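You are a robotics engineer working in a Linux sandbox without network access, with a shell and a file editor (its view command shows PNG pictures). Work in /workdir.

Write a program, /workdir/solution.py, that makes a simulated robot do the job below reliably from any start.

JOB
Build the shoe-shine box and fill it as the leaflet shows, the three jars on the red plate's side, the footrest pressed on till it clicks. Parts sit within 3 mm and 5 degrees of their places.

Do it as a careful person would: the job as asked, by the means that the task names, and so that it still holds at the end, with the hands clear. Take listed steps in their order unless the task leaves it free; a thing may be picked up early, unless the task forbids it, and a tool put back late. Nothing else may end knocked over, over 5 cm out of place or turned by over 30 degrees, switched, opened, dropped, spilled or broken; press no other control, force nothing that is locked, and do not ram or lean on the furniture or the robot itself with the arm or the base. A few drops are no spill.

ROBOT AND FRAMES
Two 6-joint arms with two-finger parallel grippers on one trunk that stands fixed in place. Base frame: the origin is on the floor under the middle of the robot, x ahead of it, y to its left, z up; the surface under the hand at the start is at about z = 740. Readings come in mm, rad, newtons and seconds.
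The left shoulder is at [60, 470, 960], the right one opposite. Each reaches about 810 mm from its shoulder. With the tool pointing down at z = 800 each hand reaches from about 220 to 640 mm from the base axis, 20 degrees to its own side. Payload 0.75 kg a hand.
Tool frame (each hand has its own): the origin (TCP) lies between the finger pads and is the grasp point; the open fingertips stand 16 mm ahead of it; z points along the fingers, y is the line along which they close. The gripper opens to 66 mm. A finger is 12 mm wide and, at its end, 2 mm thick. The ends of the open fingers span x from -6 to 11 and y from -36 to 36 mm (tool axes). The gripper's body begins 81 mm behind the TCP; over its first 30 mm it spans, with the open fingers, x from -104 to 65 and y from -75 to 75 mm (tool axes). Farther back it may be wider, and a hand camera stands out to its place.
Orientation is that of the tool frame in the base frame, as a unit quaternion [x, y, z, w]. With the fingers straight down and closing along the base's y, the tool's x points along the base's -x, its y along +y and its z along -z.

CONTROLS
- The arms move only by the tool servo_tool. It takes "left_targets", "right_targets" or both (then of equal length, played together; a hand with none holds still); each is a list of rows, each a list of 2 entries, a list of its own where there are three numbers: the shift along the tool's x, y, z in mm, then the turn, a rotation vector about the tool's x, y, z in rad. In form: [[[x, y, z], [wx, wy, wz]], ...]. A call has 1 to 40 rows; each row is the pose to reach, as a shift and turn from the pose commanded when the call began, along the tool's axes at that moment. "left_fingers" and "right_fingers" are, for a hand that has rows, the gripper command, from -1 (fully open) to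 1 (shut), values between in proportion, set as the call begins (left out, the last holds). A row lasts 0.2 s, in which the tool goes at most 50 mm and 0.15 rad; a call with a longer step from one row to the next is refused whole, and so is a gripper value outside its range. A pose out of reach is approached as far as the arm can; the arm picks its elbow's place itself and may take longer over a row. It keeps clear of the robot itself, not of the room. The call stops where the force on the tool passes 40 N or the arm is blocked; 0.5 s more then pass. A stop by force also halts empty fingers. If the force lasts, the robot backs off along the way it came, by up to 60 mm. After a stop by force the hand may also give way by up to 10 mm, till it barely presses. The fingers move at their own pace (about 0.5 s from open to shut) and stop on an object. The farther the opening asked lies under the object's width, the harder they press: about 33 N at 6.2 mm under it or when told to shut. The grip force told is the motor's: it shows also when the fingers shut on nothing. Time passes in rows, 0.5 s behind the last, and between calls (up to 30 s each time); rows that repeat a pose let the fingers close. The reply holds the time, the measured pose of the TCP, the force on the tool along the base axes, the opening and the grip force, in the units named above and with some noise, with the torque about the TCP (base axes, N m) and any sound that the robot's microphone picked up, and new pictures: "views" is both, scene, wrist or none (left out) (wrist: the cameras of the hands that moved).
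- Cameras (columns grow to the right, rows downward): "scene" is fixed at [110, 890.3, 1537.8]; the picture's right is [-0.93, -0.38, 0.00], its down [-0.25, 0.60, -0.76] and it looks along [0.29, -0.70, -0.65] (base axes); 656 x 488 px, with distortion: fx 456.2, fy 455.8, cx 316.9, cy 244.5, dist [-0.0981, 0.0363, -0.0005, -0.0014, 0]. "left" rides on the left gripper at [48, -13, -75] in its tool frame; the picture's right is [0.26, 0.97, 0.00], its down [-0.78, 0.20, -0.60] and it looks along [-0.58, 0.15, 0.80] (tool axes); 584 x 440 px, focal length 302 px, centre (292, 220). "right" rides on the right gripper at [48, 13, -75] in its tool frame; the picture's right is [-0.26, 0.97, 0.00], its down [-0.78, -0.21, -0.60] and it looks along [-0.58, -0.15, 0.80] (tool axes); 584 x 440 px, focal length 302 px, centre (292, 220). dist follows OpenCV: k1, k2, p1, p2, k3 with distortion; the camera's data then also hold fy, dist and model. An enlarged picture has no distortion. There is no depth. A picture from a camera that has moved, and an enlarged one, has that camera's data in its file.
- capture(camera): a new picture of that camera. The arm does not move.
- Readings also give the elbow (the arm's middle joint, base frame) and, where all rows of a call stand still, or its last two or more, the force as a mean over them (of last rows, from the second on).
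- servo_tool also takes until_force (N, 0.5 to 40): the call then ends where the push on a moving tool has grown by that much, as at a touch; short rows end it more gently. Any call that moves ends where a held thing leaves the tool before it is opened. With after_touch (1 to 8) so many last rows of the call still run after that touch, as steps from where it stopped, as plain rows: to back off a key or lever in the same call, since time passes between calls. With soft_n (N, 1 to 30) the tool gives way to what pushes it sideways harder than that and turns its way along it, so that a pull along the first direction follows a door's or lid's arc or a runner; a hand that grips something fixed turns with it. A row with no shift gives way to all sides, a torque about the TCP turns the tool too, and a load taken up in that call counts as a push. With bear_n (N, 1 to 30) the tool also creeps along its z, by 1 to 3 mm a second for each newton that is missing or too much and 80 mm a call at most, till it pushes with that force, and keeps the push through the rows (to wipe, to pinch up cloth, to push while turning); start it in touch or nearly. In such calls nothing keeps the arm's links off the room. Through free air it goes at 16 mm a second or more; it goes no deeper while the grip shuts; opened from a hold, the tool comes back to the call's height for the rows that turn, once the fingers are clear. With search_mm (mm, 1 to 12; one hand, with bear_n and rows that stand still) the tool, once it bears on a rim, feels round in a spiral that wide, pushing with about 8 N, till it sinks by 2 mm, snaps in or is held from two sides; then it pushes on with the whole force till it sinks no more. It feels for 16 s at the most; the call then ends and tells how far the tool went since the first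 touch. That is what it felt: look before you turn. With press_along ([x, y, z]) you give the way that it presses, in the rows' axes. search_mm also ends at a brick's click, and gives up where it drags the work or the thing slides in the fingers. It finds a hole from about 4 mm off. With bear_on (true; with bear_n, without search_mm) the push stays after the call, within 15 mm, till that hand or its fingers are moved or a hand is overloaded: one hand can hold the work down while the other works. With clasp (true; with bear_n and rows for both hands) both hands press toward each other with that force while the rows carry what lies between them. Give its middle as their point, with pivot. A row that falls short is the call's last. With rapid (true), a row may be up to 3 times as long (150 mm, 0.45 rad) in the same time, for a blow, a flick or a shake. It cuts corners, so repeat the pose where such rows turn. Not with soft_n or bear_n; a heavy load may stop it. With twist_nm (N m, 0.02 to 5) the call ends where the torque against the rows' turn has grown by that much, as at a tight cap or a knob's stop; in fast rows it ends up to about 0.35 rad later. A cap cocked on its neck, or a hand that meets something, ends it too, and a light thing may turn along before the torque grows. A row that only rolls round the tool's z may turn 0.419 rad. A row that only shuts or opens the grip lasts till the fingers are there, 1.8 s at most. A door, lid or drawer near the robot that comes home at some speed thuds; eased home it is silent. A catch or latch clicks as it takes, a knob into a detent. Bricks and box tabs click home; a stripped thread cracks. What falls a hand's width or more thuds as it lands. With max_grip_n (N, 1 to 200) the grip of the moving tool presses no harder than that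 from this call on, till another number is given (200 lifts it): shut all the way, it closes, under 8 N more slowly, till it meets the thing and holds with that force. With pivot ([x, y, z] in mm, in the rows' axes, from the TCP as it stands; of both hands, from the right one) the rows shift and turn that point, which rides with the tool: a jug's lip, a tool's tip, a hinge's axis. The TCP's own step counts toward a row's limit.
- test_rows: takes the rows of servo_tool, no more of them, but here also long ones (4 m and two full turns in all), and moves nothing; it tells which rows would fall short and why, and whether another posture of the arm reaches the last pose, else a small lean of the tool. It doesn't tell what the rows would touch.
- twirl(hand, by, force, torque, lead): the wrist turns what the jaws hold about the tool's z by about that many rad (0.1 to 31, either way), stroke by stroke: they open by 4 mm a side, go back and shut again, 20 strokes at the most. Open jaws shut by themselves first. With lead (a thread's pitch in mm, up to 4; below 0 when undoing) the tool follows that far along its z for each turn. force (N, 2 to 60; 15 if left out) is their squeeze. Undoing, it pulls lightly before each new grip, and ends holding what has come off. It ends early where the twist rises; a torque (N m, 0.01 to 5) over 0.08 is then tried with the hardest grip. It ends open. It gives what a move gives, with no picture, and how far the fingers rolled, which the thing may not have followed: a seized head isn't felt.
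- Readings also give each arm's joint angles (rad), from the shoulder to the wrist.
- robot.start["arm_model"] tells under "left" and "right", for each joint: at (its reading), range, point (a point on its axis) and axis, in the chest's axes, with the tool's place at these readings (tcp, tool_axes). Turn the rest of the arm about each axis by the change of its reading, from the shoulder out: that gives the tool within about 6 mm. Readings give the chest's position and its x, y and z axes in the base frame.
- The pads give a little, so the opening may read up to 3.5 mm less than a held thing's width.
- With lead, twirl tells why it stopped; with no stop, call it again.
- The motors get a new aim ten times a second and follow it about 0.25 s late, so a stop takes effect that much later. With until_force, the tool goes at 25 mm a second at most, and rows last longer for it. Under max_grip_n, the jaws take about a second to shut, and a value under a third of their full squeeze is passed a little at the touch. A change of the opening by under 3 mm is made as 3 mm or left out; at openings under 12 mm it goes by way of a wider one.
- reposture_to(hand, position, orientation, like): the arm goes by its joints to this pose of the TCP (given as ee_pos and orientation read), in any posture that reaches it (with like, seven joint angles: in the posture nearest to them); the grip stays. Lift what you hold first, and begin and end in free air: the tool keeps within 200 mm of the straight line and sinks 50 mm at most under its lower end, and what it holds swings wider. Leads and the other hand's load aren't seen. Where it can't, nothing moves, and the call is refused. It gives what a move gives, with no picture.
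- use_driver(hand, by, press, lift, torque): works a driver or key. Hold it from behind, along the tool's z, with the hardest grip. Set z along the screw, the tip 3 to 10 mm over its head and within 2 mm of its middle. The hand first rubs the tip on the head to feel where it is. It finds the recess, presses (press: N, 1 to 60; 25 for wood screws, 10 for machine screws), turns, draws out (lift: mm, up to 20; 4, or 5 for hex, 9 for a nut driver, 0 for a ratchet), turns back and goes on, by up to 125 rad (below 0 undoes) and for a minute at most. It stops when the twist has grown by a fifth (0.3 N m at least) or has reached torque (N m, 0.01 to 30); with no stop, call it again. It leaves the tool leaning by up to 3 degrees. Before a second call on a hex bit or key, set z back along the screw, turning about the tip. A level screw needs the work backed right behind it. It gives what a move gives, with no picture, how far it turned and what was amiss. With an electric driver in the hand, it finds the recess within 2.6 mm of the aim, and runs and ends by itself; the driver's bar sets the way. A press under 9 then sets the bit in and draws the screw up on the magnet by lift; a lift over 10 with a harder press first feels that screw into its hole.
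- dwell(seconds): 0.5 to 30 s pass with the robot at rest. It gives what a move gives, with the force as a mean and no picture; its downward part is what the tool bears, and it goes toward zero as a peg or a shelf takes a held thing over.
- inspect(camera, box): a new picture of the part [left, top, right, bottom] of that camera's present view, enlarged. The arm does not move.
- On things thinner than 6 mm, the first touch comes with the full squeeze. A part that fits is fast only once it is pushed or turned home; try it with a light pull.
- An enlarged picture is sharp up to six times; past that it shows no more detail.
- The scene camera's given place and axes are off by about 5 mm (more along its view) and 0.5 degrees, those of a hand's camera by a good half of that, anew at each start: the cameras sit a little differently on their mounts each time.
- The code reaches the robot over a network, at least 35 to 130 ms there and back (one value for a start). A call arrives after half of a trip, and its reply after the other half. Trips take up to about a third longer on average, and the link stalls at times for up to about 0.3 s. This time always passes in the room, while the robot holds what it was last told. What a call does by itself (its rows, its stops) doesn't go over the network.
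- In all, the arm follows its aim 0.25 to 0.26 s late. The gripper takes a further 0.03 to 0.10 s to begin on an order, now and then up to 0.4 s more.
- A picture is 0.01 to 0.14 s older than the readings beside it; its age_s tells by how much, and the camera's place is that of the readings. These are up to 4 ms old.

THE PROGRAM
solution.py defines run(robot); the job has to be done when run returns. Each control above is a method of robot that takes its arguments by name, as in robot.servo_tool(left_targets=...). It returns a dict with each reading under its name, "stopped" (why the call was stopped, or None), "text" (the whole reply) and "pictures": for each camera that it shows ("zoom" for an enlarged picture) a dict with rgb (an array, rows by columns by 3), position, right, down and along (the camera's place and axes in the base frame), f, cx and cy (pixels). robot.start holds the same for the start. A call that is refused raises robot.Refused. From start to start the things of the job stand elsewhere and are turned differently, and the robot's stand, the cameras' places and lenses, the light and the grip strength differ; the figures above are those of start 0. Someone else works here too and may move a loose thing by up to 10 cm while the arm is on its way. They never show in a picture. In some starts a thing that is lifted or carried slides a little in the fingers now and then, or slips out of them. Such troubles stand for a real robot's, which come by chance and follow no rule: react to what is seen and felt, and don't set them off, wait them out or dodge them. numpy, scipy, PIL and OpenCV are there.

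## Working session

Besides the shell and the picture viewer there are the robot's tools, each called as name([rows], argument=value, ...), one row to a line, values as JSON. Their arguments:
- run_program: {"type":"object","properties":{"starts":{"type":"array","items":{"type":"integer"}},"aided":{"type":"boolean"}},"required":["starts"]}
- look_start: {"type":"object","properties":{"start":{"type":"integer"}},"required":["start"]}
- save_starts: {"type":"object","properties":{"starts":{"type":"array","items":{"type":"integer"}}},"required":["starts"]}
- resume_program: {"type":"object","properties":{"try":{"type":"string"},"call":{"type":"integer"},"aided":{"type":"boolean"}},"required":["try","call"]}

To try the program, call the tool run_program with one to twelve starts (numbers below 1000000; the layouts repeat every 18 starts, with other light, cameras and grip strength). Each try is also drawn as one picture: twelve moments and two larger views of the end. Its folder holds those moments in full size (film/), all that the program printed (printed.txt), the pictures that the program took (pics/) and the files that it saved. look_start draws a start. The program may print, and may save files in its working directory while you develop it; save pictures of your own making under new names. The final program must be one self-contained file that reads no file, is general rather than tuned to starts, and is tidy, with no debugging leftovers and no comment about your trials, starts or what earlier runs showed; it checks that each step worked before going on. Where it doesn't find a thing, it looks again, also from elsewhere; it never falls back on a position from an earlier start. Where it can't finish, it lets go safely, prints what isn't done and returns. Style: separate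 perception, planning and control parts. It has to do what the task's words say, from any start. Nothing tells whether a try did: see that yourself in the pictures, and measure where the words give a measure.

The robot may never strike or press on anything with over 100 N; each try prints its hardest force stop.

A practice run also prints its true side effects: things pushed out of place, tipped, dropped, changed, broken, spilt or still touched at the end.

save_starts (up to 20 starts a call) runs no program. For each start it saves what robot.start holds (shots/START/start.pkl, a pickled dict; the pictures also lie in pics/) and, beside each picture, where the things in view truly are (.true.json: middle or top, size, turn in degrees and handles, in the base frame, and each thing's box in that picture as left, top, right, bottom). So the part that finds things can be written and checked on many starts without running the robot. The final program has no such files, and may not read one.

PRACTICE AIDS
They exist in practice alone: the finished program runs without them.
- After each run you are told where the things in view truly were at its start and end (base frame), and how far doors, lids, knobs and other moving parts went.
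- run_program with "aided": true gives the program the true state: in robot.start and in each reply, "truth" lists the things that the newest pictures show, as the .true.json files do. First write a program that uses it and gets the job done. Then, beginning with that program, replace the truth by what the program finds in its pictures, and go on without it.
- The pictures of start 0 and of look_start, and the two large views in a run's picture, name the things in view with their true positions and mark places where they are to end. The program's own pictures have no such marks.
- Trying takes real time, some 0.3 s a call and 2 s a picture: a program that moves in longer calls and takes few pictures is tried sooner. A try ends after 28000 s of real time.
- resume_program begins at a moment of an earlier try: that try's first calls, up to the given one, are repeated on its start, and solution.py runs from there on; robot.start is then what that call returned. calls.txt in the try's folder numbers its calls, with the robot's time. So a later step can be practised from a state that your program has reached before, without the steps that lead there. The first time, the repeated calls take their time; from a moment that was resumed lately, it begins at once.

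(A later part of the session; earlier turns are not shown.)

run_program(starts=[100,101,102,103,104,105,106,107,108,109,110,111])

```text
start 100: the program ran to its end; ended at 136 s after 103 calls; force stops 0; side effects: none; picture: runs/013_start100/film.png
truly, at the start (base frame, mm): box floor middle [501.0, -3.0, 750.0], turned -88.0 degrees; long green panel middle [435.0, 389.0, 769.0], turned -6.0 degrees; short green panel middle [426.0, 309.0, 769.0], turned -6.0 degrees; slotted divider middle [418.0, 230.0, 769.0], turned -6.0 degrees; brown rail middle [289.0, 135.0, 746.0], turned -169.0 degrees; long green panel middle [431.0, 349.0, 769.0], turned -6.0 degrees; short green panel middle [422.0, 270.0, 769.0], turned -6.0 degrees; slotted divider middle [414.0, 190.0, 769.0], turned -6.0 degrees; brown rail middle [274.0, -94.0, 746.0], turned -1.0 degrees; handle board middle [439.0, 429.0, 813.0], turned -6.0 degrees; corner post middle [732.0, -472.0, 775.0], turned 27.0 degrees; corner post middle [505.0, -206.0, 775.0], turned 84.0 degrees; corner post middle [350.0, -27.0, 775.0], turned 160.0 degrees; corner post middle [337.0, -139.0, 775.0], turned 103.0 degrees; black cream jar middle [554.0, -504.0, 771.0], turned 50.0 degrees; brown cream jar middle [517.0, -421.0, 771.0], turned 73.0 degrees
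truly, at the end (base frame, mm): box floor middle [501.0, -3.0, 750.0], turned -88.0 degrees; long green panel middle [435.0, 389.0, 769.0], turned -6.0 degrees; short green panel middle [426.0, 309.0, 769.0], turned -6.0 degrees; slotted divider middle [418.0, 230.0, 769.0], turned -6.0 degrees; brown rail middle [289.0, 135.0, 746.0], turned -169.0 degrees; long green panel middle [431.0, 349.0, 769.0], turned -6.0 degrees; short green panel middle [422.0, 270.0, 769.0], turned -6.0 degrees; slotted divider middle [414.0, 190.0, 769.0], turned -6.0 degrees; brown rail middle [274.0, -94.0, 746.0], turned -1.0 degrees; handle board middle [439.0, 429.0, 813.0], turned -6.0 degrees; corner post middle [732.0, -472.0, 775.0], turned 27.0 degrees; corner post middle [505.0, -206.0, 775.0], turned 84.0 degrees; black cream jar middle [554.0, -504.0, 771.0], turned 50.0 degrees; brown cream jar middle [517.0, -421.0, 771.0], turned 73.0 degrees; white cream jar middle [701.0, -235.0, 771.0], turned -106.0 degrees; blue cleaner bottle middle [582.0, -309.0, 791.0], turned 71.0 degrees
[([-1.8, 1.4, -2.0], 1.11, 8, [0.2, 0.1, -4.0]), ([0.9, -0.2, 3.3], 0.19, 4, [-0.3, 0.6, -5.6]), ([-0.7, 2.0, -1.0], 0.68, 8, [0.6, 0.8, -6.1]), ([2.2, 1.9, 2.1], 1.37, 8, [-1.7, -0.9, -3.5]), ([-2.3, 0.4, -1.0], 1.57, 8, [0.4, -0.1, -4.1]), ([0.1, 1.3, -0.3], 1.3, 8, [0.4, 0.8, -4.5])]

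start 101: the program ran to its end; ended at 135 s after 102 calls; force stops 0; side effects: none; picture: runs/013_start101/film.png
truly, at the start (base frame, mm): box floor middle [498.0, 134.0, 750.0], turned -90.0 degrees; long green panel middle [485.0, 556.0, 769.0], turned -9.0 degrees; short green panel middle [473.0, 477.0, 769.0], turned -9.0 degrees; slotted divider middle [461.0, 398.0, 769.0], turned -9.0 degrees; brown rail middle [332.0, 267.0, 746.0], turned -6.0 degrees; long green panel middle [479.0, 517.0, 769.0], turned -9.0 degrees; short green panel middle [467.0, 437.0, 769.0], turned -9.0 degrees; slotted divider middle [455.0, 358.0, 769.0], turned -9.0 degrees; brown rail middle [336.0, 34.0, 746.0], turned -162.0 degrees; handle board middle [491.0, 596.0, 813.0], turned -9.0 degrees; corner post middle [761.0, -191.0, 775.0], turned -99.0 degrees; corner post middle [580.0, -222.0, 775.0], turned -59.0 degrees; corner post middle [599.0, -155.0, 775.0], turned 115.0 degrees; corner post middle [440.0, -250.0, 780.0], turned -91.0 degrees; black cream jar middle [607.0, -377.0, 771.0], turned 67.0 degrees; brown cream jar middle [569.0, -299.0, 771.0], turned -17.0 degrees
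truly, at the end (base frame, mm): box floor middle [498.0, 134.0, 750.0], turned -90.0 degrees; long green panel middle [485.0, 556.0, 769.0], turned -9.0 degrees; short green panel middle [473.0, 477.0, 769.0], turned -9.0 degrees; slotted divider middle [461.0, 398.0, 769.0], turned -9.0 degrees; brown rail middle [332.0, 267.0, 746.0], turned -6.0 degrees; long green panel middle [479.0, 517.0, 769.0], turned -9.0 degrees; short green panel middle [467.0, 437.0, 769.0], turned -9.0 degrees; slotted divider middle [455.0, 358.0, 769.0], turned -9.0 degrees; brown rail middle [336.0, 34.0, 746.0], turned -162.0 degrees; handle board middle [491.0, 596.0, 813.0], turned -9.0 degrees; corner post middle [761.0, -191.0, 775.0], turned -99.0 degrees; corner post middle [580.0, -222.0, 775.0], turned -59.0 degrees; corner post middle [599.0, -155.0, 775.0], turned 115.0 degrees; corner post middle [440.0, -250.0, 780.0], turned -91.0 degrees; black cream jar middle [607.0, -377.0, 771.0], turned 67.0 degrees; brown cream jar middle [569.0, -299.0, 771.0], turned -17.0 degrees
[([-0.8, 0.1, -0.0], 0.8, 8, [-0.1, 1.5, -7.7]), ([1.1, -1.1, 1.9], 0.24, 3, [-0.9, -0.2, -8.8]), ([0.2, -0.3, 1.5], 1.81, 8, [0.4, -0.1, -2.0]), ([0.4, 0.5, -3.2], 1.14, 8, [0.1, -0.1, -4.4]), ([1.5, 2.3, 1.9], 0.68, 8, [0.0, -0.9, -5.2]), ([-0.7, 0.3, 2.2], 1.14, 8, [1.0, 0.8, -4.7])]

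start 102: the program ran to its end; ended at 139 s after 107 calls; force stops 0; side effects: none; picture: runs/013_start102/film.png
truly, at the start (base frame, mm): box floor middle [484.0, 142.0, 750.0], turned 81.0 degrees; long green panel middle [438.0, 560.0, 769.0], turned 5.0 degrees; short green panel middle [445.0, 480.0, 769.0], turned 5.0 degrees; slotted divider middle [452.0, 401.0, 769.0], turned 5.0 degrees; brown rail middle [278.0, 281.0, 746.0], turned 2.0 degrees; long green panel middle [442.0, 520.0, 769.0], turned 5.0 degrees; short green panel middle [449.0, 440.0, 769.0], turned 5.0 degrees; slotted divider middle [456.0, 361.0, 769.0], turned 5.0 degrees; brown rail middle [272.0, 48.0, 746.0], turned -1.0 degrees; handle board middle [434.0, 600.0, 813.0], turned 5.0 degrees; corner post middle [488.0, -88.0, 754.0], turned 64.0 degrees; corner post middle [682.0, -104.0, 775.0], turned -47.0 degrees; corner post middle [534.0, -68.0, 775.0], turned 144.0 degrees; corner post middle [531.0, -331.0, 775.0], turned 99.0 degrees; black cream jar middle [413.0, -357.0, 771.0], turned 54.0 degrees; brown cream jar middle [597.0, -217.0, 771.0], turned 178.0 degrees
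truly, at the end (base frame, mm): box floor middle [484.0, 142.0, 750.0], turned 81.0 degrees; long green panel middle [438.0, 560.0, 769.0], turned 5.0 degrees; short green panel middle [445.0, 480.0, 769.0], turned 5.0 degrees; slotted divider middle [452.0, 401.0, 769.0], turned 5.0 degrees; brown rail middle [278.0, 281.0, 746.0], turned 2.0 degrees; long green panel middle [442.0, 520.0, 769.0], turned 5.0 degrees; short green panel middle [449.0, 440.0, 769.0], turned 5.0 degrees; slotted divider middle [456.0, 361.0, 769.0], turned 5.0 degrees; brown rail middle [272.0, 48.0, 746.0], turned -1.0 degrees; handle board middle [434.0, 600.0, 813.0], turned 5.0 degrees; corner post middle [682.0, -104.0, 775.0], turned -47.0 degrees; corner post middle [534.0, -68.0, 775.0], turned 144.0 degrees; corner post middle [531.0, -331.0, 775.0], turned 99.0 degrees; black cream jar middle [413.0, -357.0, 771.0], turned 54.0 degrees; brown cream jar middle [597.0, -217.0, 771.0], turned 178.0 degrees; blue cleaner bottle middle [768.0, -190.0, 791.0], turned 79.0 degrees
[([-0.4, -1.2, 2.1], 0.43, 8, [-0.9, -0.7, -5.9]), ([-0.2, -0.5, -1.0], 0.43, 8, [0.5, -0.7, -3.9]), ([-0.4, 0.3, 1.5], 1.27, 8, [-2.7, 1.5, -7.5]), ([0.4, 1.5, 0.3], 0.88, 8, [0.6, -0.3, -4.0]), ([-0.9, 0.9, -1.1], 1.1, 8, [0.3, -0.3, -3.7]), ([-1.5, 0.1, -0.8], 0.87, 8, [-0.1, 1.0, -5.9])]

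start 103: the program ran to its end; ended at 130 s after 107 calls; force stops 0; side effects: none; picture: runs/013_start103/film.png
truly, at the start (base frame, mm): box floor middle [455.0, 30.0, 750.0], turned -90.0 degrees; long green panel middle [449.0, 447.0, 769.0], turned -1.0 degrees; short green panel middle [448.0, 367.0, 769.0], turned -1.0 degrees; slotted divider middle [447.0, 287.0, 769.0], turned -1.0 degrees; brown rail middle [300.0, 201.0, 746.0], turned -16.0 degrees; long green panel middle [448.0, 407.0, 769.0], turned -1.0 degrees; short green panel middle [447.0, 327.0, 769.0], turned -1.0 degrees; slotted divider middle [447.0, 247.0, 769.0], turned -1.0 degrees; brown rail middle [297.0, -15.0, 746.0], turned 6.0 degrees; handle board middle [449.0, 487.0, 813.0], turned -1.0 degrees; corner post middle [451.0, -154.0, 754.0], turned 126.0 degrees; corner post middle [716.0, -309.0, 775.0], turned -90.0 degrees; corner post middle [582.0, -372.0, 775.0], turned -122.0 degrees; corner post middle [571.0, -474.0, 775.0], turned 66.0 degrees; black cream jar middle [484.0, -434.0, 771.0], turned 85.0 degrees; brown cream jar middle [568.0, -222.0, 771.0], turned -73.0 degrees
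truly, at the end (base frame, mm): box floor middle [455.0, 30.0, 750.0], turned -90.0 degrees; long green panel middle [449.0, 447.0, 769.0], turned -1.0 degrees; short green panel middle [448.0, 367.0, 769.0], turned -1.0 degrees; slotted divider middle [447.0, 287.0, 769.0], turned -1.0 degrees; brown rail middle [300.0, 201.0, 746.0], turned -16.0 degrees; long green panel middle [448.0, 407.0, 769.0], turned -1.0 degrees; short green panel middle [447.0, 327.0, 769.0], turned -1.0 degrees; slotted divider middle [447.0, 247.0, 769.0], turned -1.0 degrees; brown rail middle [297.0, -15.0, 746.0], turned 6.0 degrees; handle board middle [449.0, 487.0, 813.0], turned -1.0 degrees; corner post middle [451.0, -154.0, 754.0], turned 126.0 degrees; corner post middle [716.0, -309.0, 775.0], turned -90.0 degrees; corner post middle [582.0, -372.0, 775.0], turned -122.0 degrees; corner post middle [571.0, -474.0, 775.0], turned 66.0 degrees; black cream jar middle [484.0, -434.0, 771.0], turned 85.0 degrees; white cream jar middle [486.0, -191.0, 771.0], turned -50.0 degrees
[([0.0, 0.1, 1.1], 0.58, 8, [0.6, -0.9, -6.6]), ([-0.3, -0.1, 4.2], 1.04, 8, [1.1, 0.9, -0.9]), ([1.2, 0.5, -1.4], 0.84, 8, [0.4, 2.4, -3.8]), ([-1.2, 3.7, 1.1], 1.21, 8, [1.3, -0.5, -2.3]), ([-1.1, -0.0, -0.3], 0.48, 8, [-0.2, -0.2, -2.8]), ([-3.9, -1.7, -3.9], 0.57, 8, [-1.0, -0.9, -6.7])]

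start 104: the program ran to its end; ended at 139 s after 107 calls; force stops 0; side effects: none; picture: runs/013_start104/film.png
truly, at the start (base frame, mm): box floor middle [500.0, 12.0, 750.0], turned -84.0 degrees; long green panel middle [488.0, 421.0, 769.0], turned 0.0 degrees; short green panel middle [488.0, 341.0, 769.0], turned 0.0 degrees; slotted divider middle [488.0, 261.0, 769.0], turned 0.0 degrees; brown rail middle [329.0, 205.0, 746.0], turned 0.0 degrees; long green panel middle [488.0, 381.0, 769.0], turned 0.0 degrees; short green panel middle [488.0, 301.0, 769.0], turned 0.0 degrees; slotted divider middle [488.0, 221.0, 769.0], turned 0.0 degrees; brown rail middle [329.0, -69.0, 746.0], turned -1.0 degrees; handle board middle [488.0, 461.0, 813.0], turned 0.0 degrees; corner post middle [535.0, -331.0, 775.0], turned -66.0 degrees; corner post middle [650.0, -260.0, 775.0], turned 157.0 degrees; corner post middle [668.0, -348.0, 775.0], turned -74.0 degrees; corner post middle [383.0, -182.0, 775.0], turned 144.0 degrees; black cream jar middle [545.0, -479.0, 771.0], turned 157.0 degrees; brown cream jar middle [705.0, -171.0, 771.0], turned -173.0 degrees
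truly, at the end (base frame, mm): box floor middle [500.0, 12.0, 750.0], turned -84.0 degrees; long green panel middle [488.0, 421.0, 769.0], turned 0.0 degrees; short green panel middle [488.0, 341.0, 769.0], turned 0.0 degrees; slotted divider middle [488.0, 261.0, 769.0], turned 0.0 degrees; brown rail middle [329.0, 205.0, 746.0], turned 0.0 degrees; long green panel middle [488.0, 381.0, 769.0], turned 0.0 degrees; short green panel middle [488.0, 301.0, 769.0], turned 0.0 degrees; slotted divider middle [488.0, 221.0, 769.0], turned 0.0 degrees; brown rail middle [329.0, -69.0, 746.0], turned -1.0 degrees; handle board middle [488.0, 461.0, 813.0], turned 0.0 degrees; corner post middle [535.0, -331.0, 775.0], turned -66.0 degrees; corner post middle [650.0, -260.0, 775.0], turned 157.0 degrees; corner post middle [668.0, -348.0, 775.0], turned -74.0 degrees; corner post middle [383.0, -182.0, 775.0], turned 144.0 degrees; black cream jar middle [545.0, -479.0, 771.0], turned 157.0 degrees; brown cream jar middle [705.0, -171.0, 771.0], turned -173.0 degrees
[([1.8, 2.1, -0.1], 1.84, 8, [1.2, -0.3, -5.0]), ([0.6, -0.1, -0.7], 1.31, 8, [-1.2, -0.2, -5.9]), ([-0.8, -0.1, -0.7], 0.69, 8, [-0.1, 0.5, -5.2]), ([-0.3, 0.3, 0.0], 0.8, 8, [0.6, 0.9, -4.6]), ([0.6, 1.7, -1.5], 0.34, 8, [-1.2, 0.4, -6.3]), ([1.8, 0.1, 1.1], 1.22, 8, [-1.0, 0.1, -3.8])]

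start 105: the program ran to its end; ended at 131 s after 107 calls; force stops 0; side effects: none; picture: runs/013_start105/film.png
truly, at the start (base frame, mm): box floor middle [446.0, -17.0, 750.0], turned -96.0 degrees; long green panel middle [469.0, 391.0, 769.0], turned 9.0 degrees; short green panel middle [482.0, 312.0, 769.0], turned 9.0 degrees; slotted divider middle [494.0, 233.0, 769.0], turned 9.0 degrees; brown rail middle [284.0, 113.0, 746.0], turned 1.0 degrees; long green panel middle [476.0, 352.0, 769.0], turned 9.0 degrees; short green panel middle [488.0, 272.0, 769.0], turned 9.0 degrees; slotted divider middle [500.0, 193.0, 769.0], turned 9.0 degrees; brown rail middle [285.0, -142.0, 746.0], turned -2.0 degrees; handle board middle [463.0, 431.0, 813.0], turned 9.0 degrees; corner post middle [537.0, -489.0, 775.0], turned 30.0 degrees; corner post middle [601.0, 36.0, 775.0], turned 121.0 degrees; corner post middle [601.0, -129.0, 775.0], turned 7.0 degrees; corner post middle [453.0, -494.0, 775.0], turned 23.0 degrees; black cream jar middle [672.0, -301.0, 771.0], turned 100.0 degrees; brown cream jar middle [613.0, -503.0, 771.0], turned -57.0 degrees
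truly, at the end (base frame, mm): box floor middle [446.0, -17.0, 750.0], turned -96.0 degrees; long green panel middle [469.0, 391.0, 769.0], turned 9.0 degrees; short green panel middle [482.0, 312.0, 769.0], turned 9.0 degrees; slotted divider middle [494.0, 233.0, 769.0], turned 9.0 degrees; brown rail middle [284.0, 113.0, 746.0], turned 1.0 degrees; long green panel middle [476.0, 352.0, 769.0], turned 9.0 degrees; short green panel middle [488.0, 272.0, 769.0], turned 9.0 degrees; slotted divider middle [500.0, 193.0, 769.0], turned 9.0 degrees; brown rail middle [285.0, -142.0, 746.0], turned -2.0 degrees; handle board middle [463.0, 431.0, 813.0], turned 9.0 degrees; corner post middle [537.0, -489.0, 775.0], turned 30.0 degrees; corner post middle [601.0, 36.0, 775.0], turned 121.0 degrees; corner post middle [601.0, -129.0, 775.0], turned 7.0 degrees; corner post middle [453.0, -494.0, 775.0], turned 23.0 degrees; black cream jar middle [672.0, -301.0, 771.0], turned 100.0 degrees; brown cream jar middle [613.0, -503.0, 771.0], turned -57.0 degrees
[([0.7, -1.4, 1.0], 0.65, 8, [0.5, -0.8, -4.1]), ([1.2, 1.5, 0.8], 0.93, 8, [-0.5, 0.3, -3.7]), ([-0.5, 0.1, -0.9], 0.39, 8, [0.6, 0.5, -3.6]), ([0.8, 2.0, 0.2], 0.35, 8, [0.1, 0.3, -4.9]), ([0.2, 1.6, -5.4], 1.21, 8, [-0.3, -0.2, -2.2]), ([0.6, -1.6, 0.1], 1.58, 8, [0.4, 0.7, -4.7])]

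start 106: the program ran to its end; ended at 134 s after 103 calls; force stops 0; side effects: none; picture: runs/013_start106/film.png
truly, at the start (base frame, mm): box floor middle [509.0, 70.0, 750.0], turned -93.0 degrees; long green panel middle [459.0, 484.0, 769.0], turned 0.0 degrees; short green panel middle [459.0, 404.0, 769.0], turned 0.0 degrees; slotted divider middle [459.0, 324.0, 769.0], turned 0.0 degrees; brown rail middle [292.0, 322.0, 746.0], turned -12.0 degrees; long green panel middle [459.0, 444.0, 769.0], turned 0.0 degrees; short green panel middle [459.0, 364.0, 769.0], turned 0.0 degrees; slotted divider middle [459.0, 284.0, 769.0], turned 0.0 degrees; brown rail middle [304.0, 110.0, 746.0], turned 18.0 degrees; handle board middle [459.0, 524.0, 813.0], turned 0.0 degrees; corner post middle [477.0, -163.0, 775.0], turned -164.0 degrees; corner post middle [487.0, -316.0, 754.0], turned -74.0 degrees; corner post middle [306.0, -29.0, 775.0], turned -10.0 degrees; corner post middle [501.0, -235.0, 775.0], turned 58.0 degrees; black cream jar middle [690.0, -137.0, 771.0], turned 23.0 degrees; brown cream jar middle [582.0, -216.0, 771.0], turned 89.0 degrees
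truly, at the end (base frame, mm): box floor middle [509.0, 70.0, 750.0], turned -93.0 degrees; long green panel middle [459.0, 484.0, 769.0], turned 0.0 degrees; short green panel middle [459.0, 404.0, 769.0], turned 0.0 degrees; slotted divider middle [459.0, 324.0, 769.0], turned 0.0 degrees; brown rail middle [292.0, 322.0, 746.0], turned -12.0 degrees; long green panel middle [459.0, 444.0, 769.0], turned 0.0 degrees; short green panel middle [459.0, 364.0, 769.0], turned 0.0 degrees; slotted divider middle [459.0, 284.0, 769.0], turned 0.0 degrees; brown rail middle [304.0, 110.0, 746.0], turned 18.0 degrees; handle board middle [459.0, 524.0, 813.0], turned 0.0 degrees; corner post middle [477.0, -163.0, 775.0], turned -164.0 degrees; corner post middle [487.0, -316.0, 754.0], turned -74.0 degrees; corner post middle [501.0, -235.0, 775.0], turned 58.0 degrees; black cream jar middle [690.0, -137.0, 771.0], turned 23.0 degrees; brown cream jar middle [582.0, -216.0, 771.0], turned 89.0 degrees; white cream jar middle [493.0, -397.0, 771.0], turned -79.0 degrees
[([-1.5, 2.2, -3.6], 0.96, 8, [-0.1, 0.5, -5.0]), ([1.2, -0.4, 0.5], 0.17, 4, [0.5, 1.3, -3.8]), ([2.6, -0.9, 1.6], 1.4, 8, [-1.7, 1.1, -3.1]), ([1.7, 0.5, 0.4], 1.95, 8, [-2.0, -0.0, -7.8]), ([1.8, -3.4, 1.5], 1.18, 8, [0.4, 0.6, -3.6]), ([-3.3, -0.0, 1.5], 2.31, 8, [1.1, -0.1, -3.9])]

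start 107: the program ran to its end; ended at 133 s after 107 calls; force stops 0; side effects: none; picture: runs/013_start107/film.png
truly, at the start (base frame, mm): box floor middle [455.0, 80.0, 750.0], turned -90.0 degrees; long green panel middle [448.0, 487.0, 769.0], turned 3.0 degrees; short green panel middle [452.0, 407.0, 769.0], turned 3.0 degrees; slotted divider middle [456.0, 327.0, 769.0], turned 3.0 degrees; brown rail middle [289.0, 232.0, 746.0], turned -8.0 degrees; long green panel middle [450.0, 447.0, 769.0], turned 3.0 degrees; short green panel middle [454.0, 367.0, 769.0], turned 3.0 degrees; slotted divider middle [458.0, 287.0, 769.0], turned 3.0 degrees; brown rail middle [287.0, -29.0, 746.0], turned 0.0 degrees; handle board middle [446.0, 527.0, 813.0], turned 3.0 degrees; corner post middle [635.0, -155.0, 775.0], turned -103.0 degrees; corner post middle [565.0, -280.0, 775.0], turned 42.0 degrees; corner post middle [546.0, -356.0, 775.0], turned -65.0 degrees; corner post middle [574.0, -108.0, 775.0], turned -107.0 degrees; black cream jar middle [475.0, -326.0, 771.0], turned -27.0 degrees; brown cream jar middle [662.0, -69.0, 771.0], turned 178.0 degrees
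truly, at the end (base frame, mm): box floor middle [455.0, 80.0, 750.0], turned -90.0 degrees; long green panel middle [448.0, 487.0, 769.0], turned 3.0 degrees; short green panel middle [452.0, 407.0, 769.0], turned 3.0 degrees; slotted divider middle [456.0, 327.0, 769.0], turned 3.0 degrees; brown rail middle [289.0, 232.0, 746.0], turned -8.0 degrees; long green panel middle [450.0, 447.0, 769.0], turned 3.0 degrees; short green panel middle [454.0, 367.0, 769.0], turned 3.0 degrees; slotted divider middle [458.0, 287.0, 769.0], turned 3.0 degrees; brown rail middle [287.0, -29.0, 746.0], turned 0.0 degrees; handle board middle [446.0, 527.0, 813.0], turned 3.0 degrees; corner post middle [635.0, -155.0, 775.0], turned -103.0 degrees; corner post middle [565.0, -280.0, 775.0], turned 42.0 degrees; corner post middle [546.0, -356.0, 775.0], turned -65.0 degrees; corner post middle [574.0, -108.0, 775.0], turned -107.0 degrees; black cream jar middle [475.0, -326.0, 771.0], turned -27.0 degrees; brown cream jar middle [662.0, -69.0, 771.0], turned 178.0 degrees
[([-0.8, -0.5, -0.4], 0.93, 8, [-0.3, -1.2, -4.3]), ([-0.6, -0.1, 0.8], 1.49, 8, [-0.5, -0.5, -3.1]), ([0.6, -0.4, 0.4], 0.91, 8, [-0.1, -0.3, -3.8]), ([-0.0, -0.4, -0.7], 1.68, 8, [0.3, 0.2, -4.3]), ([0.8, 0.7, -0.5], 0.41, 8, [0.1, -0.3, -4.4]), ([-0.7, -0.1, -0.7], 0.69, 8, [0.1, -0.3, -3.4])]

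start 108: the program ran to its end; ended at 129 s after 102 calls; force stops 0; side effects: none; picture: runs/013_start108/film.png
truly, at the start (base frame, mm): box floor middle [455.0, 80.0, 750.0], turned -90.0 degrees; long green panel middle [453.0, 513.0, 769.0], turned -1.0 degrees; short green panel middle [452.0, 433.0, 769.0], turned -1.0 degrees; slotted divider middle [451.0, 353.0, 769.0], turned -1.0 degrees; brown rail middle [289.0, 216.0, 746.0], turned 172.0 degrees; long green panel middle [453.0, 473.0, 769.0], turned -1.0 degrees; short green panel middle [452.0, 393.0, 769.0], turned -1.0 degrees; slotted divider middle [451.0, 313.0, 769.0], turned -1.0 degrees; brown rail middle [282.0, -2.0, 746.0], turned -5.0 degrees; handle board middle [453.0, 553.0, 813.0], turned -1.0 degrees; corner post middle [591.0, 57.0, 775.0], turned 10.0 degrees; corner post middle [570.0, -273.0, 775.0], turned 147.0 degrees; corner post middle [470.0, -202.0, 775.0], turned 153.0 degrees; corner post middle [450.0, -128.0, 775.0], turned -76.0 degrees; black cream jar middle [704.0, -304.0, 771.0], turned 19.0 degrees; brown cream jar middle [667.0, -149.0, 771.0], turned 7.0 degrees
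truly, at the end (base frame, mm): box floor middle [455.0, 80.0, 750.0], turned -90.0 degrees; long green panel middle [453.0, 513.0, 769.0], turned -1.0 degrees; short green panel middle [452.0, 433.0, 769.0], turned -1.0 degrees; slotted divider middle [451.0, 353.0, 769.0], turned -1.0 degrees; brown rail middle [289.0, 216.0, 746.0], turned 172.0 degrees; long green panel middle [453.0, 473.0, 769.0], turned -1.0 degrees; short green panel middle [452.0, 393.0, 769.0], turned -1.0 degrees; slotted divider middle [451.0, 313.0, 769.0], turned -1.0 degrees; brown rail middle [282.0, -2.0, 746.0], turned -5.0 degrees; handle board middle [453.0, 553.0, 813.0], turned -1.0 degrees; corner post middle [591.0, 57.0, 775.0], turned 10.0 degrees; corner post middle [570.0, -273.0, 775.0], turned 147.0 degrees; corner post middle [470.0, -202.0, 775.0], turned 153.0 degrees; corner post middle [450.0, -128.0, 775.0], turned -76.0 degrees; black cream jar middle [704.0, -304.0, 771.0], turned 19.0 degrees; brown cream jar middle [667.0, -149.0, 771.0], turned 7.0 degrees
[([0.4, 0.0, -0.9], 0.58, 8, [-0.6, 0.1, -5.2]), ([3.3, -1.4, -0.3], 0.6, 8, [-0.2, 0.3, -4.4]), ([1.1, 0.2, 2.5], 0.89, 8, [0.5, 0.1, -3.4]), ([-0.6, 0.2, 1.3], 0.29, 3, [-1.1, 1.1, -5.7]), ([2.9, 2.1, 2.1], 2.51, 8, [0.3, -0.2, -3.2]), ([1.4, -2.5, -0.7], 0.65, 8, [1.2, -0.0, -4.2])]

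start 109: the program ran to its end; ended at 135 s after 107 calls; force stops 0; side effects: none; picture: runs/013_start109/film.png
truly, at the start (base frame, mm): box floor middle [505.0, 80.0, 750.0], turned -90.0 degrees; long green panel middle [512.0, 484.0, 769.0], turned 5.0 degrees; short green panel middle [519.0, 405.0, 769.0], turned 5.0 degrees; slotted divider middle [526.0, 325.0, 769.0], turned 5.0 degrees; brown rail middle [349.0, 306.0, 746.0], turned -167.0 degrees; long green panel middle [515.0, 445.0, 769.0], turned 5.0 degrees; short green panel middle [522.0, 365.0, 769.0], turned 5.0 degrees; slotted divider middle [529.0, 285.0, 769.0], turned 5.0 degrees; brown rail middle [349.0, -68.0, 746.0], turned -12.0 degrees; handle board middle [509.0, 524.0, 813.0], turned 5.0 degrees; corner post middle [606.0, -107.0, 775.0], turned -23.0 degrees; corner post middle [522.0, -116.0, 775.0], turned -98.0 degrees; corner post middle [445.0, -270.0, 780.0], turned -90.0 degrees; corner post middle [659.0, -426.0, 775.0], turned -122.0 degrees; black cream jar middle [551.0, -428.0, 771.0], turned -22.0 degrees; brown cream jar middle [667.0, -200.0, 771.0], turned 93.0 degrees
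truly, at the end (base frame, mm): box floor middle [505.0, 80.0, 750.0], turned -90.0 degrees; long green panel middle [512.0, 484.0, 769.0], turned 5.0 degrees; short green panel middle [519.0, 405.0, 769.0], turned 5.0 degrees; slotted divider middle [526.0, 325.0, 769.0], turned 5.0 degrees; brown rail middle [349.0, 306.0, 746.0], turned -167.0 degrees; long green panel middle [515.0, 445.0, 769.0], turned 5.0 degrees; short green panel middle [522.0, 365.0, 769.0], turned 5.0 degrees; slotted divider middle [529.0, 285.0, 769.0], turned 5.0 degrees; brown rail middle [349.0, -68.0, 746.0], turned -12.0 degrees; handle board middle [509.0, 524.0, 813.0], turned 5.0 degrees; corner post middle [606.0, -107.0, 775.0], turned -23.0 degrees; corner post middle [522.0, -116.0, 775.0], turned -98.0 degrees; corner post middle [445.0, -270.0, 780.0], turned -90.0 degrees; corner post middle [659.0, -426.0, 775.0], turned -122.0 degrees; black cream jar middle [551.0, -428.0, 771.0], turned -22.0 degrees; brown cream jar middle [667.0, -200.0, 771.0], turned 93.0 degrees
[([-1.2, -2.4, -0.6], 0.48, 8, [0.1, -0.4, -5.0]), ([-0.2, -3.3, -3.2], 0.91, 8, [-0.4, 0.3, -6.5]), ([3.0, 0.5, 2.2], 1.26, 8, [-1.9, 1.5, -4.8]), ([-2.2, -1.4, -2.8], 0.53, 8, [-2.6, -1.3, -5.7]), ([-0.5, -0.5, 1.5], 1.59, 8, [-0.0, -0.2, -4.3]), ([-0.8, -1.5, -0.5], 2.19, 8, [-0.5, -0.5, -4.6])]

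start 110: the program ran to its end; ended at 141 s after 107 calls; force stops 0; side effects: none; picture: runs/013_start110/film.png
truly, at the start (base frame, mm): box floor middle [480.0, 93.0, 750.0], turned -93.0 degrees; long green panel middle [525.0, 488.0, 769.0], turned -15.0 degrees; short green panel middle [505.0, 411.0, 769.0], turned -15.0 degrees; slotted divider middle [485.0, 334.0, 769.0], turned -15.0 degrees; brown rail middle [335.0, 298.0, 746.0], turned 2.0 degrees; long green panel middle [515.0, 450.0, 769.0], turned -15.0 degrees; short green panel middle [495.0, 372.0, 769.0], turned -15.0 degrees; slotted divider middle [474.0, 295.0, 769.0], turned -15.0 degrees; brown rail middle [313.0, 60.0, 746.0], turned 15.0 degrees; handle board middle [535.0, 527.0, 813.0], turned -15.0 degrees; corner post middle [497.0, -364.0, 775.0], turned -169.0 degrees; corner post middle [460.0, -194.0, 775.0], turned 106.0 degrees; corner post middle [644.0, -103.0, 775.0], turned 132.0 degrees; corner post middle [645.0, -204.0, 775.0], turned 106.0 degrees; black cream jar middle [590.0, -337.0, 771.0], turned -139.0 degrees; brown cream jar middle [467.0, -105.0, 771.0], turned 152.0 degrees
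truly, at the end (base frame, mm): box floor middle [480.0, 93.0, 750.0], turned -93.0 degrees; long green panel middle [525.0, 488.0, 769.0], turned -15.0 degrees; short green panel middle [505.0, 411.0, 769.0], turned -15.0 degrees; slotted divider middle [485.0, 334.0, 769.0], turned -15.0 degrees; brown rail middle [335.0, 298.0, 746.0], turned 2.0 degrees; long green panel middle [515.0, 450.0, 769.0], turned -15.0 degrees; short green panel middle [495.0, 372.0, 769.0], turned -15.0 degrees; slotted divider middle [474.0, 295.0, 769.0], turned -15.0 degrees; brown rail middle [313.0, 60.0, 746.0], turned 15.0 degrees; handle board middle [535.0, 527.0, 813.0], turned -15.0 degrees; corner post middle [497.0, -364.0, 775.0], turned -169.0 degrees; corner post middle [460.0, -194.0, 775.0], turned 106.0 degrees; corner post middle [644.0, -103.0, 775.0], turned 132.0 degrees; black cream jar middle [590.0, -337.0, 771.0], turned -139.0 degrees; brown cream jar middle [467.0, -105.0, 771.0], turned 152.0 degrees; white cream jar middle [732.0, -324.0, 771.0], turned -114.0 degrees
[([1.1, -0.5, 1.9], 1.74, 8, [-1.1, 1.1, -7.1]), ([2.0, 1.7, 1.6], 0.72, 8, [-0.4, -0.5, -4.0]), ([3.1, 1.4, 2.5], 1.02, 8, [0.1, 0.6, -4.8]), ([0.8, 0.7, 0.6], 0.51, 8, [-0.5, 0.4, -2.8]), ([0.3, 1.3, 1.0], 1.05, 8, [-0.4, 0.5, -6.8]), ([3.4, -1.4, 1.4], 1.22, 8, [0.8, 0.5, -3.6])]

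start 111: the program ran to its end; ended at 143 s after 107 calls; force stops 0; side effects: none; picture: runs/013_start111/film.png
truly, at the start (base frame, mm): box floor middle [459.0, 94.0, 750.0], turned -93.0 degrees; long green panel middle [533.0, 483.0, 769.0], turned -5.0 degrees; short green panel middle [526.0, 403.0, 769.0], turned -5.0 degrees; slotted divider middle [519.0, 323.0, 769.0], turned -5.0 degrees; brown rail middle [290.0, 249.0, 746.0], turned 7.0 degrees; long green panel middle [530.0, 443.0, 769.0], turned -5.0 degrees; short green panel middle [523.0, 363.0, 769.0], turned -5.0 degrees; slotted divider middle [516.0, 283.0, 769.0], turned -5.0 degrees; brown rail middle [279.0, -32.0, 746.0], turned -3.0 degrees; handle board middle [537.0, 522.0, 813.0], turned -5.0 degrees; corner post middle [528.0, -214.0, 775.0], turned 62.0 degrees; corner post middle [732.0, -292.0, 775.0], turned -57.0 degrees; corner post middle [396.0, -400.0, 775.0], turned -3.0 degrees; corner post middle [665.0, -217.0, 775.0], turned -39.0 degrees; black cream jar middle [482.0, -393.0, 771.0], turned 9.0 degrees; brown cream jar middle [530.0, -134.0, 771.0], turned 136.0 degrees
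truly, at the end (base frame, mm): box floor middle [459.0, 94.0, 750.0], turned -93.0 degrees; long green panel middle [533.0, 483.0, 769.0], turned -5.0 degrees; short green panel middle [526.0, 403.0, 769.0], turned -5.0 degrees; slotted divider middle [519.0, 323.0, 769.0], turned -5.0 degrees; brown rail middle [290.0, 249.0, 746.0], turned 7.0 degrees; long green panel middle [530.0, 443.0, 769.0], turned -5.0 degrees; short green panel middle [523.0, 363.0, 769.0], turned -5.0 degrees; slotted divider middle [516.0, 283.0, 769.0], turned -5.0 degrees; brown rail middle [279.0, -32.0, 746.0], turned -3.0 degrees; handle board middle [537.0, 522.0, 813.0], turned -5.0 degrees; corner post middle [528.0, -214.0, 775.0], turned 62.0 degrees; corner post middle [732.0, -292.0, 775.0], turned -57.0 degrees; corner post middle [396.0, -400.0, 775.0], turned -3.0 degrees; corner post middle [665.0, -217.0, 775.0], turned -39.0 degrees; black cream jar middle [482.0, -393.0, 771.0], turned 9.0 degrees; brown cream jar middle [530.0, -134.0, 771.0], turned 136.0 degrees
[([-0.2, -0.6, -1.7], 1.98, 8, [-0.9, 0.7, -7.1]), ([0.4, 0.5, 1.7], 2.35, 8, [0.1, 0.2, -2.7]), ([0.8, -1.2, 1.7], 0.77, 8, [1.0, 1.0, -4.1]), ([0.6, 0.1, 1.1], 1.02, 8, [0.4, 0.5, -4.5]), ([0.2, -0.5, 1.5], 0.52, 8, [-0.5, -0.2, -4.3]), ([-0.6, 0.9, 0.1], 0.88, 8, [0.4, -0.0, -3.1])]
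```

```bash
cd /workdir; cat > dev/j1.py <<'E'
import json,glob,numpy as np
np.set_printoptions(suppress=True,linewidth=220,precision=1)
for st in (100,104):
  D=[json.loads(l) for l in open(f'/workdir/runs/013_start{st}/aims.jsonl')]
  for d in D[18:42]:
    q0,a0,q,a=[1000*np.array(d[k]) for k in('q0','a0','q','a')]
    big=np.abs(a-a0).max()>60
    print(d['n'],d['side'][0],' | '.join('%6s %5s %5.1f'%('BIG' if big else '%.1f'%(a-a0)[j] if a[j]!=a0[j] else '.', '' if big else '%.1f'%(q-q0)[j],(a-q)[j]) for j in range(6)))
  print()
E
python3 dev/j1.py
```

```text
36 l    BIG         2.4 |    BIG         0.9 |    BIG       -28.8 |    BIG         3.7 |    BIG         5.7 |    BIG        -3.9
37 l    BIG        -1.8 |    BIG         1.8 |    BIG       -14.6 |    BIG         7.2 |    BIG         7.8 |    BIG        -1.7
38 l      .  -1.5  -0.2 |      .   8.4  -6.6 |  -15.6 -13.6 -16.6 |    0.7   6.6   1.4 |   -2.2   5.1   0.5 |    9.3   3.7   3.9
39 l      .  -0.2  -0.0 |      .  -0.2  -6.4 |   -7.4  -8.6 -15.4 |   -8.6  -7.1  -0.1 |   14.7  15.5  -0.3 |   -6.8  -1.8  -1.1
40 l      .   0.1  -0.2 |      .   0.2  -6.6 |      .  -1.7 -13.7 |    9.7   0.3   9.2 |   -1.6   1.2  -3.2 |      .   0.1  -1.2
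41 l      .  -0.1  -0.1 |    1.2   4.8 -10.2 |      .  -5.5  -8.2 |    3.9   8.2   5.0 |   -6.2   0.0  -9.4 |      .   0.1  -1.3
42 l      .   0.2  -0.2 |      .   0.4 -10.6 |      .  -0.4  -7.9 |  -13.5 -10.3   1.8 |   -1.2  -8.6  -1.9 |      .  -0.2  -1.1
43 l      .   0.3  -0.5 |      .  -0.2 -10.4 |      .   0.6  -8.4 |    8.8   3.4   7.2 |   17.3  17.7  -2.3 |    8.0   7.2  -0.3
44 l      .  -0.2  -0.3 |      .   0.6 -11.0 |      .  -1.6  -6.8 |    1.5   1.8   6.9 |   -4.0   2.1  -8.4 |   -4.9   1.9  -7.1
45 l      .  -0.1  -0.2 |      .   1.0 -12.0 |      .  -3.9  -2.9 |      .   3.6   3.2 |  -11.1  -3.8 -15.7 |   -4.0  -9.1  -2.0
46 l      .  -0.2  -0.0 |   14.3   3.6  -1.3 |    3.8   6.8  -5.9 |    2.3   0.1   5.5 |    9.2 -10.1   3.6 |   -2.2   0.1  -4.4
47 l    BIG        -6.1 |    BIG       -31.6 |    BIG         8.7 |    BIG         0.9 |    BIG         2.0 |    BIG         1.2
48 r    BIG         4.1 |    BIG         0.8 |    BIG       -15.1 |    BIG         0.0 |    BIG        -7.0 |    BIG        -6.7
49 r    BIG         3.0 |    BIG        -4.3 |    BIG         5.3 |    BIG         3.5 |    BIG       -12.0 |    BIG        -2.6
50 r      .   0.3   2.7 |    6.5   1.8   0.4 |      .  10.0  -4.6 |    2.7   0.1   6.2 |      . -10.8  -1.1 |    7.8  -0.0   5.2
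51 r      .   0.0   2.7 |      .   4.8  -4.3 |      .   0.1  -4.7 |    2.3   8.7  -0.2 |   -0.7   0.2  -2.0 |    2.2   2.8   4.6
52 r      .  -0.0   2.7 |  -44.0  -8.1 -40.2 |      .   3.7  -8.4 |   -9.4  -7.1  -2.4 |   -0.6  -1.4  -1.3 |    0.8   1.8   3.6
53 r      .   0.0   2.7 |      .  -0.3 -39.9 |      .   0.3  -8.7 |    5.4   0.0   2.9 |   -3.2  -3.5  -1.0 |      .  -0.0   3.6
54 r      .   0.5   2.2 |   38.5   5.7  -7.0 |   17.3  10.1  -1.5 |      .   2.3   0.6 |  -17.9 -16.3  -2.5 |   -9.0  -6.9   1.6
55 r    BIG        -5.8 |    BIG       -18.9 |    BIG       -10.6 |    BIG        -0.0 |    BIG         6.2 |    BIG         5.0
56 l    BIG        -2.5 |    BIG        -4.7 |    BIG       -18.8 |    BIG        -1.6 |    BIG        -0.6 |    BIG        -4.3
57 l    BIG        -1.4 |    BIG        -2.5 |    BIG        -0.3 |    BIG        -3.8 |    BIG        -3.4 |    BIG         3.2
58 l      .  -1.3  -0.1 |      .   3.4  -5.9 |      .   1.0  -1.3 |   12.4   9.3  -0.8 |   -8.3  -0.7 -11.1 |   -7.1  -1.9  -2.1
59 l      .  -0.3   0.2 |  -45.4  -9.9 -41.4 |      .   0.5  -1.7 |   -5.0  -0.2  -5.6 |   -8.4 -12.0  -7.5 |   -1.1  -7.1   4.0

36 l    BIG         3.8 |    BIG        -0.9 |    BIG       -17.6 |    BIG        -4.9 |    BIG        -5.4 |    BIG         2.6
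37 l    BIG        -1.5 |    BIG        -6.4 |    BIG         5.9 |    BIG         1.1 |    BIG        -9.9 |    BIG        -3.2
38 l      .   0.1  -1.6 |      .   0.7  -7.1 |      .   9.9  -4.0 |   14.3  14.2   1.2 |   -1.0  -8.5  -2.3 |   -8.1 -12.2   0.9
39 l      .  -0.2  -1.4 |  -49.2  -9.5 -46.9 |      .   1.4  -5.4 |   -6.2  -3.2  -1.9 |   -3.2  -2.2  -3.3 |    0.2   0.1   1.1
40 l      .   0.2  -1.7 |      .  -2.5 -44.4 |    2.7   0.7  -3.4 |    6.3   2.2   2.3 |   -5.4  -1.6  -7.0 |    0.3   1.9  -0.6
41 l      .  -0.3  -1.4 |      .  -0.6 -43.7 |    6.1   3.5  -0.9 |   -6.5  -0.2  -4.0 |   -8.2 -12.0  -3.2 |   -5.4  -7.1   1.2
42 l      .  -0.1  -1.2 |      .   0.3 -44.0 |    5.4   3.6   0.9 |   -1.1  -2.3  -2.9 |      .  -1.6  -1.6 |    2.3  -0.2   3.7
43 l      .   0.4  -1.6 |      .   0.1 -44.1 |      .  -0.3   1.2 |    8.0   3.7   1.5 |    7.3  10.4  -4.6 |    2.8   1.6   4.9
44 l      .  -0.4  -1.1 |      .  -1.2 -42.9 |      .   0.8   0.4 |   -6.7  -1.6  -3.7 |   -8.8  -1.5 -11.9 |    2.4   5.7   1.6
45 l      .  -0.1  -1.0 |      .  -0.2 -42.7 |      .  -0.2   0.6 |   -0.5   0.0  -4.2 |   -5.0 -12.1  -4.9 |   -7.9  -7.1   0.8
46 l      .   0.4  -1.4 |   41.8   5.1  -6.1 |   10.4   8.7   2.2 |      .  -3.9  -0.2 |  -13.6 -18.3  -0.2 |      .   0.0   0.8
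47 l    BIG        -0.6 |    BIG       -26.0 |    BIG        -4.4 |    BIG         2.2 |    BIG        11.6 |    BIG        -1.5
48 r    BIG        -2.6 |    BIG        -1.8 |    BIG       -21.8 |    BIG         7.8 |    BIG         0.0 |    BIG        -8.0
49 r    BIG        -3.3 |    BIG        -7.1 |    BIG         2.6 |    BIG         6.3 |    BIG        -2.7 |    BIG        -2.7
50 r      .  -2.5  -0.8 |      .  -0.2  -6.9 |      .   2.1   0.5 |    1.8   4.7   3.4 |    7.4   0.1   4.6 |   11.8   0.1   9.0
51 r      .   0.1  -0.9 |  -43.9   0.4 -51.2 |      .   1.5  -1.0 |    2.9   3.9   2.4 |    0.5   7.5  -2.3 |  -13.9  -5.1   0.2
52 r      .   0.2  -1.1 |   -3.2  -1.9 -52.6 |      .   0.3  -1.3 |   -7.2  -3.7  -1.1 |   -8.8  -2.0  -9.1 |    9.3   5.2   4.3
53 r      .  -0.2  -0.9 |   -1.5  -8.3 -45.9 |      .   1.2  -2.5 |    8.8   0.2   7.5 |   -6.8 -14.5  -1.4 |   -9.2   0.1  -5.0
54 r      .   0.0  -1.0 |      .  -0.9 -44.9 |   10.6   4.8   3.2 |    2.5   5.6   4.4 |   -4.0  -2.9  -2.5 |   -1.5  -8.1   1.7
55 r      .  -0.4  -0.6 |      .  -1.2 -43.8 |    7.6  16.6  -5.8 |  -11.1  -7.2   0.5 |   -3.0  -5.8   0.2 |    8.9   4.9   5.6
56 r      .   0.3  -0.8 |   -3.5  -0.1 -47.1 |      .  -0.0  -5.8 |   10.6   1.1  10.0 |   -6.5   0.1  -6.3 |  -10.2   1.7  -6.3
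57 r      .  -0.4  -0.5 |   -3.4  -1.3 -49.2 |      .  -0.0  -5.7 |    3.6   9.2   4.4 |   -6.6  -5.3  -7.7 |   -1.3  -1.7  -5.8
58 r      .  -0.6   0.2 |   46.8  -1.0  -1.3 |   14.6  22.3 -13.4 |    1.7   4.4   1.6 |   -5.9 -23.0   9.4 |    0.5  -4.9  -0.4
59 r    BIG        -2.9 |    BIG       -27.2 |    BIG         0.6 |    BIG         0.7 |    BIG         9.5 |    BIG         2.5
```

```bash
cd /workdir; cat dev/e7.py | head -50; cat dev/e8.py; ls runs/011_start12 runs/012_start12 | grep -v png
```

```text
def run(robot):
    L=Log(robot); l=Arm(L,'left'); r=Arm(L,'right')
    l.go(tool((330,400,1100),0),hold=1)
    r.go(tool((420,-130,900),30,10),hold=2)
    q=ik('right',r.cmd); out=[]
    def step(dq,tag,hold=0):
        nonlocal q
        q=q+dq; T=fk('right',q); x=L('servo_tool',right_targets=r.rows(T,hold=hold)); r.cmd=T
        out.append((tag,q.copy(),r.read(),np.array(x['right_ft_force']),np.array(x['right_wrist_torque']),x['t'],np.delete(x['right_joint angles'],2)))
    for k in range(8): step(np.zeros(6),'rest')
    for j,d in ((0,.012),(1,.045),(2,.03),(4,.02)):
        e=np.eye(6)[j]
        for s in (-1,1):
            step(e*s*d,f'pre{j}')
            for k in range(28): step(e*s*0.0004,f'j{j}')
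    pickle.dump(out,open('out.pkl','wb'))
def run(robot):
    L=Log(robot); A={s:Arm(L,s) for s in('left','right')}; rng=np.random.default_rng(int(robot.start['left_ee_pos'][0]*10)); out=[]
    for s,a in A.items():
        T=tool((330,-SG[s]*430,1080),0); q=ik(s,T)
        x=L('reposture_to',hand=s,position=T[:3,3].tolist(),orientation=Rot.from_matrix(T[:3,:3]).as_quat().tolist(),like=np.insert(q,2,0).tolist()); a.cmd=T
        print(x['t'],x['stopped'],(q-ik(s,a.read()))*1000)
    def go(s,q,step=40,hold=1):
        a=A[s]; q0=ik(s,a.cmd); T=fk(s,q); D=inv(a.cmd)@T
        n=int(max(np.linalg.norm(D[:3,3])/step*1.3,np.abs(q-q0).sum()/0.13))+1
        for c in range(0,n,18):
            Ts=[inv(a.cmd)@fk(s,q0+(q-q0)*k/n) for k in range(c+1,min(c+18,n)+1)]
            if c+18>=n: Ts+=Ts[-1:]*hold
            x=L('servo_tool',**{s+'_targets':[[t[:3,3].tolist(),lg(t[:3,:3]).tolist()] for t in Ts]}); a.cmd=a.cmd@Ts[-1]
            if any('reach' in k for k in x): print(x['text'])
        return x
    for s,a in A.items():
        for k in range(16):
            while 1:
                r=rng.uniform(330,720); az=SG[s]*rng.uniform(0.1,0.9); p=SH[s]+[r*np.cos(az),r*np.sin(az),0]; p[2]=rng.uniform(930,990)
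                if p[0]<280 or p[0]>540: continue
                T=tool(p,np.degrees(az)+rng.uniform(-50,50),rng.uniform(0,45))
                if ok(s,T,0.15) and ik(s,T)[2]>0.6: break
            q=ik(s,T); go(s,q); sg=rng.choice([-1,1],6)
            for u in (1,-1):
                q=q+u*sg*[.025,.06,.045,.025,.035,.03]; go(s,q,step=8,hold=0); out.append((s,q.copy(),u*sg,ik(s,a.read()),0))
                go(s,q,hold=1); out.append((s,q.copy(),u*sg,ik(s,a.read()),1))
        go(s,ik(s,tool((330,-SG[s]*430,1080),0)))
    pickle.dump(out,open('out.pkl','wb'))
runs/011_start12:
calls.txt
film
log.jsonl
out.pkl
pics
printed.txt
solution.py

runs/012_start12:
calls.txt
film
log.jsonl
pics
printed.txt
solution.py
```

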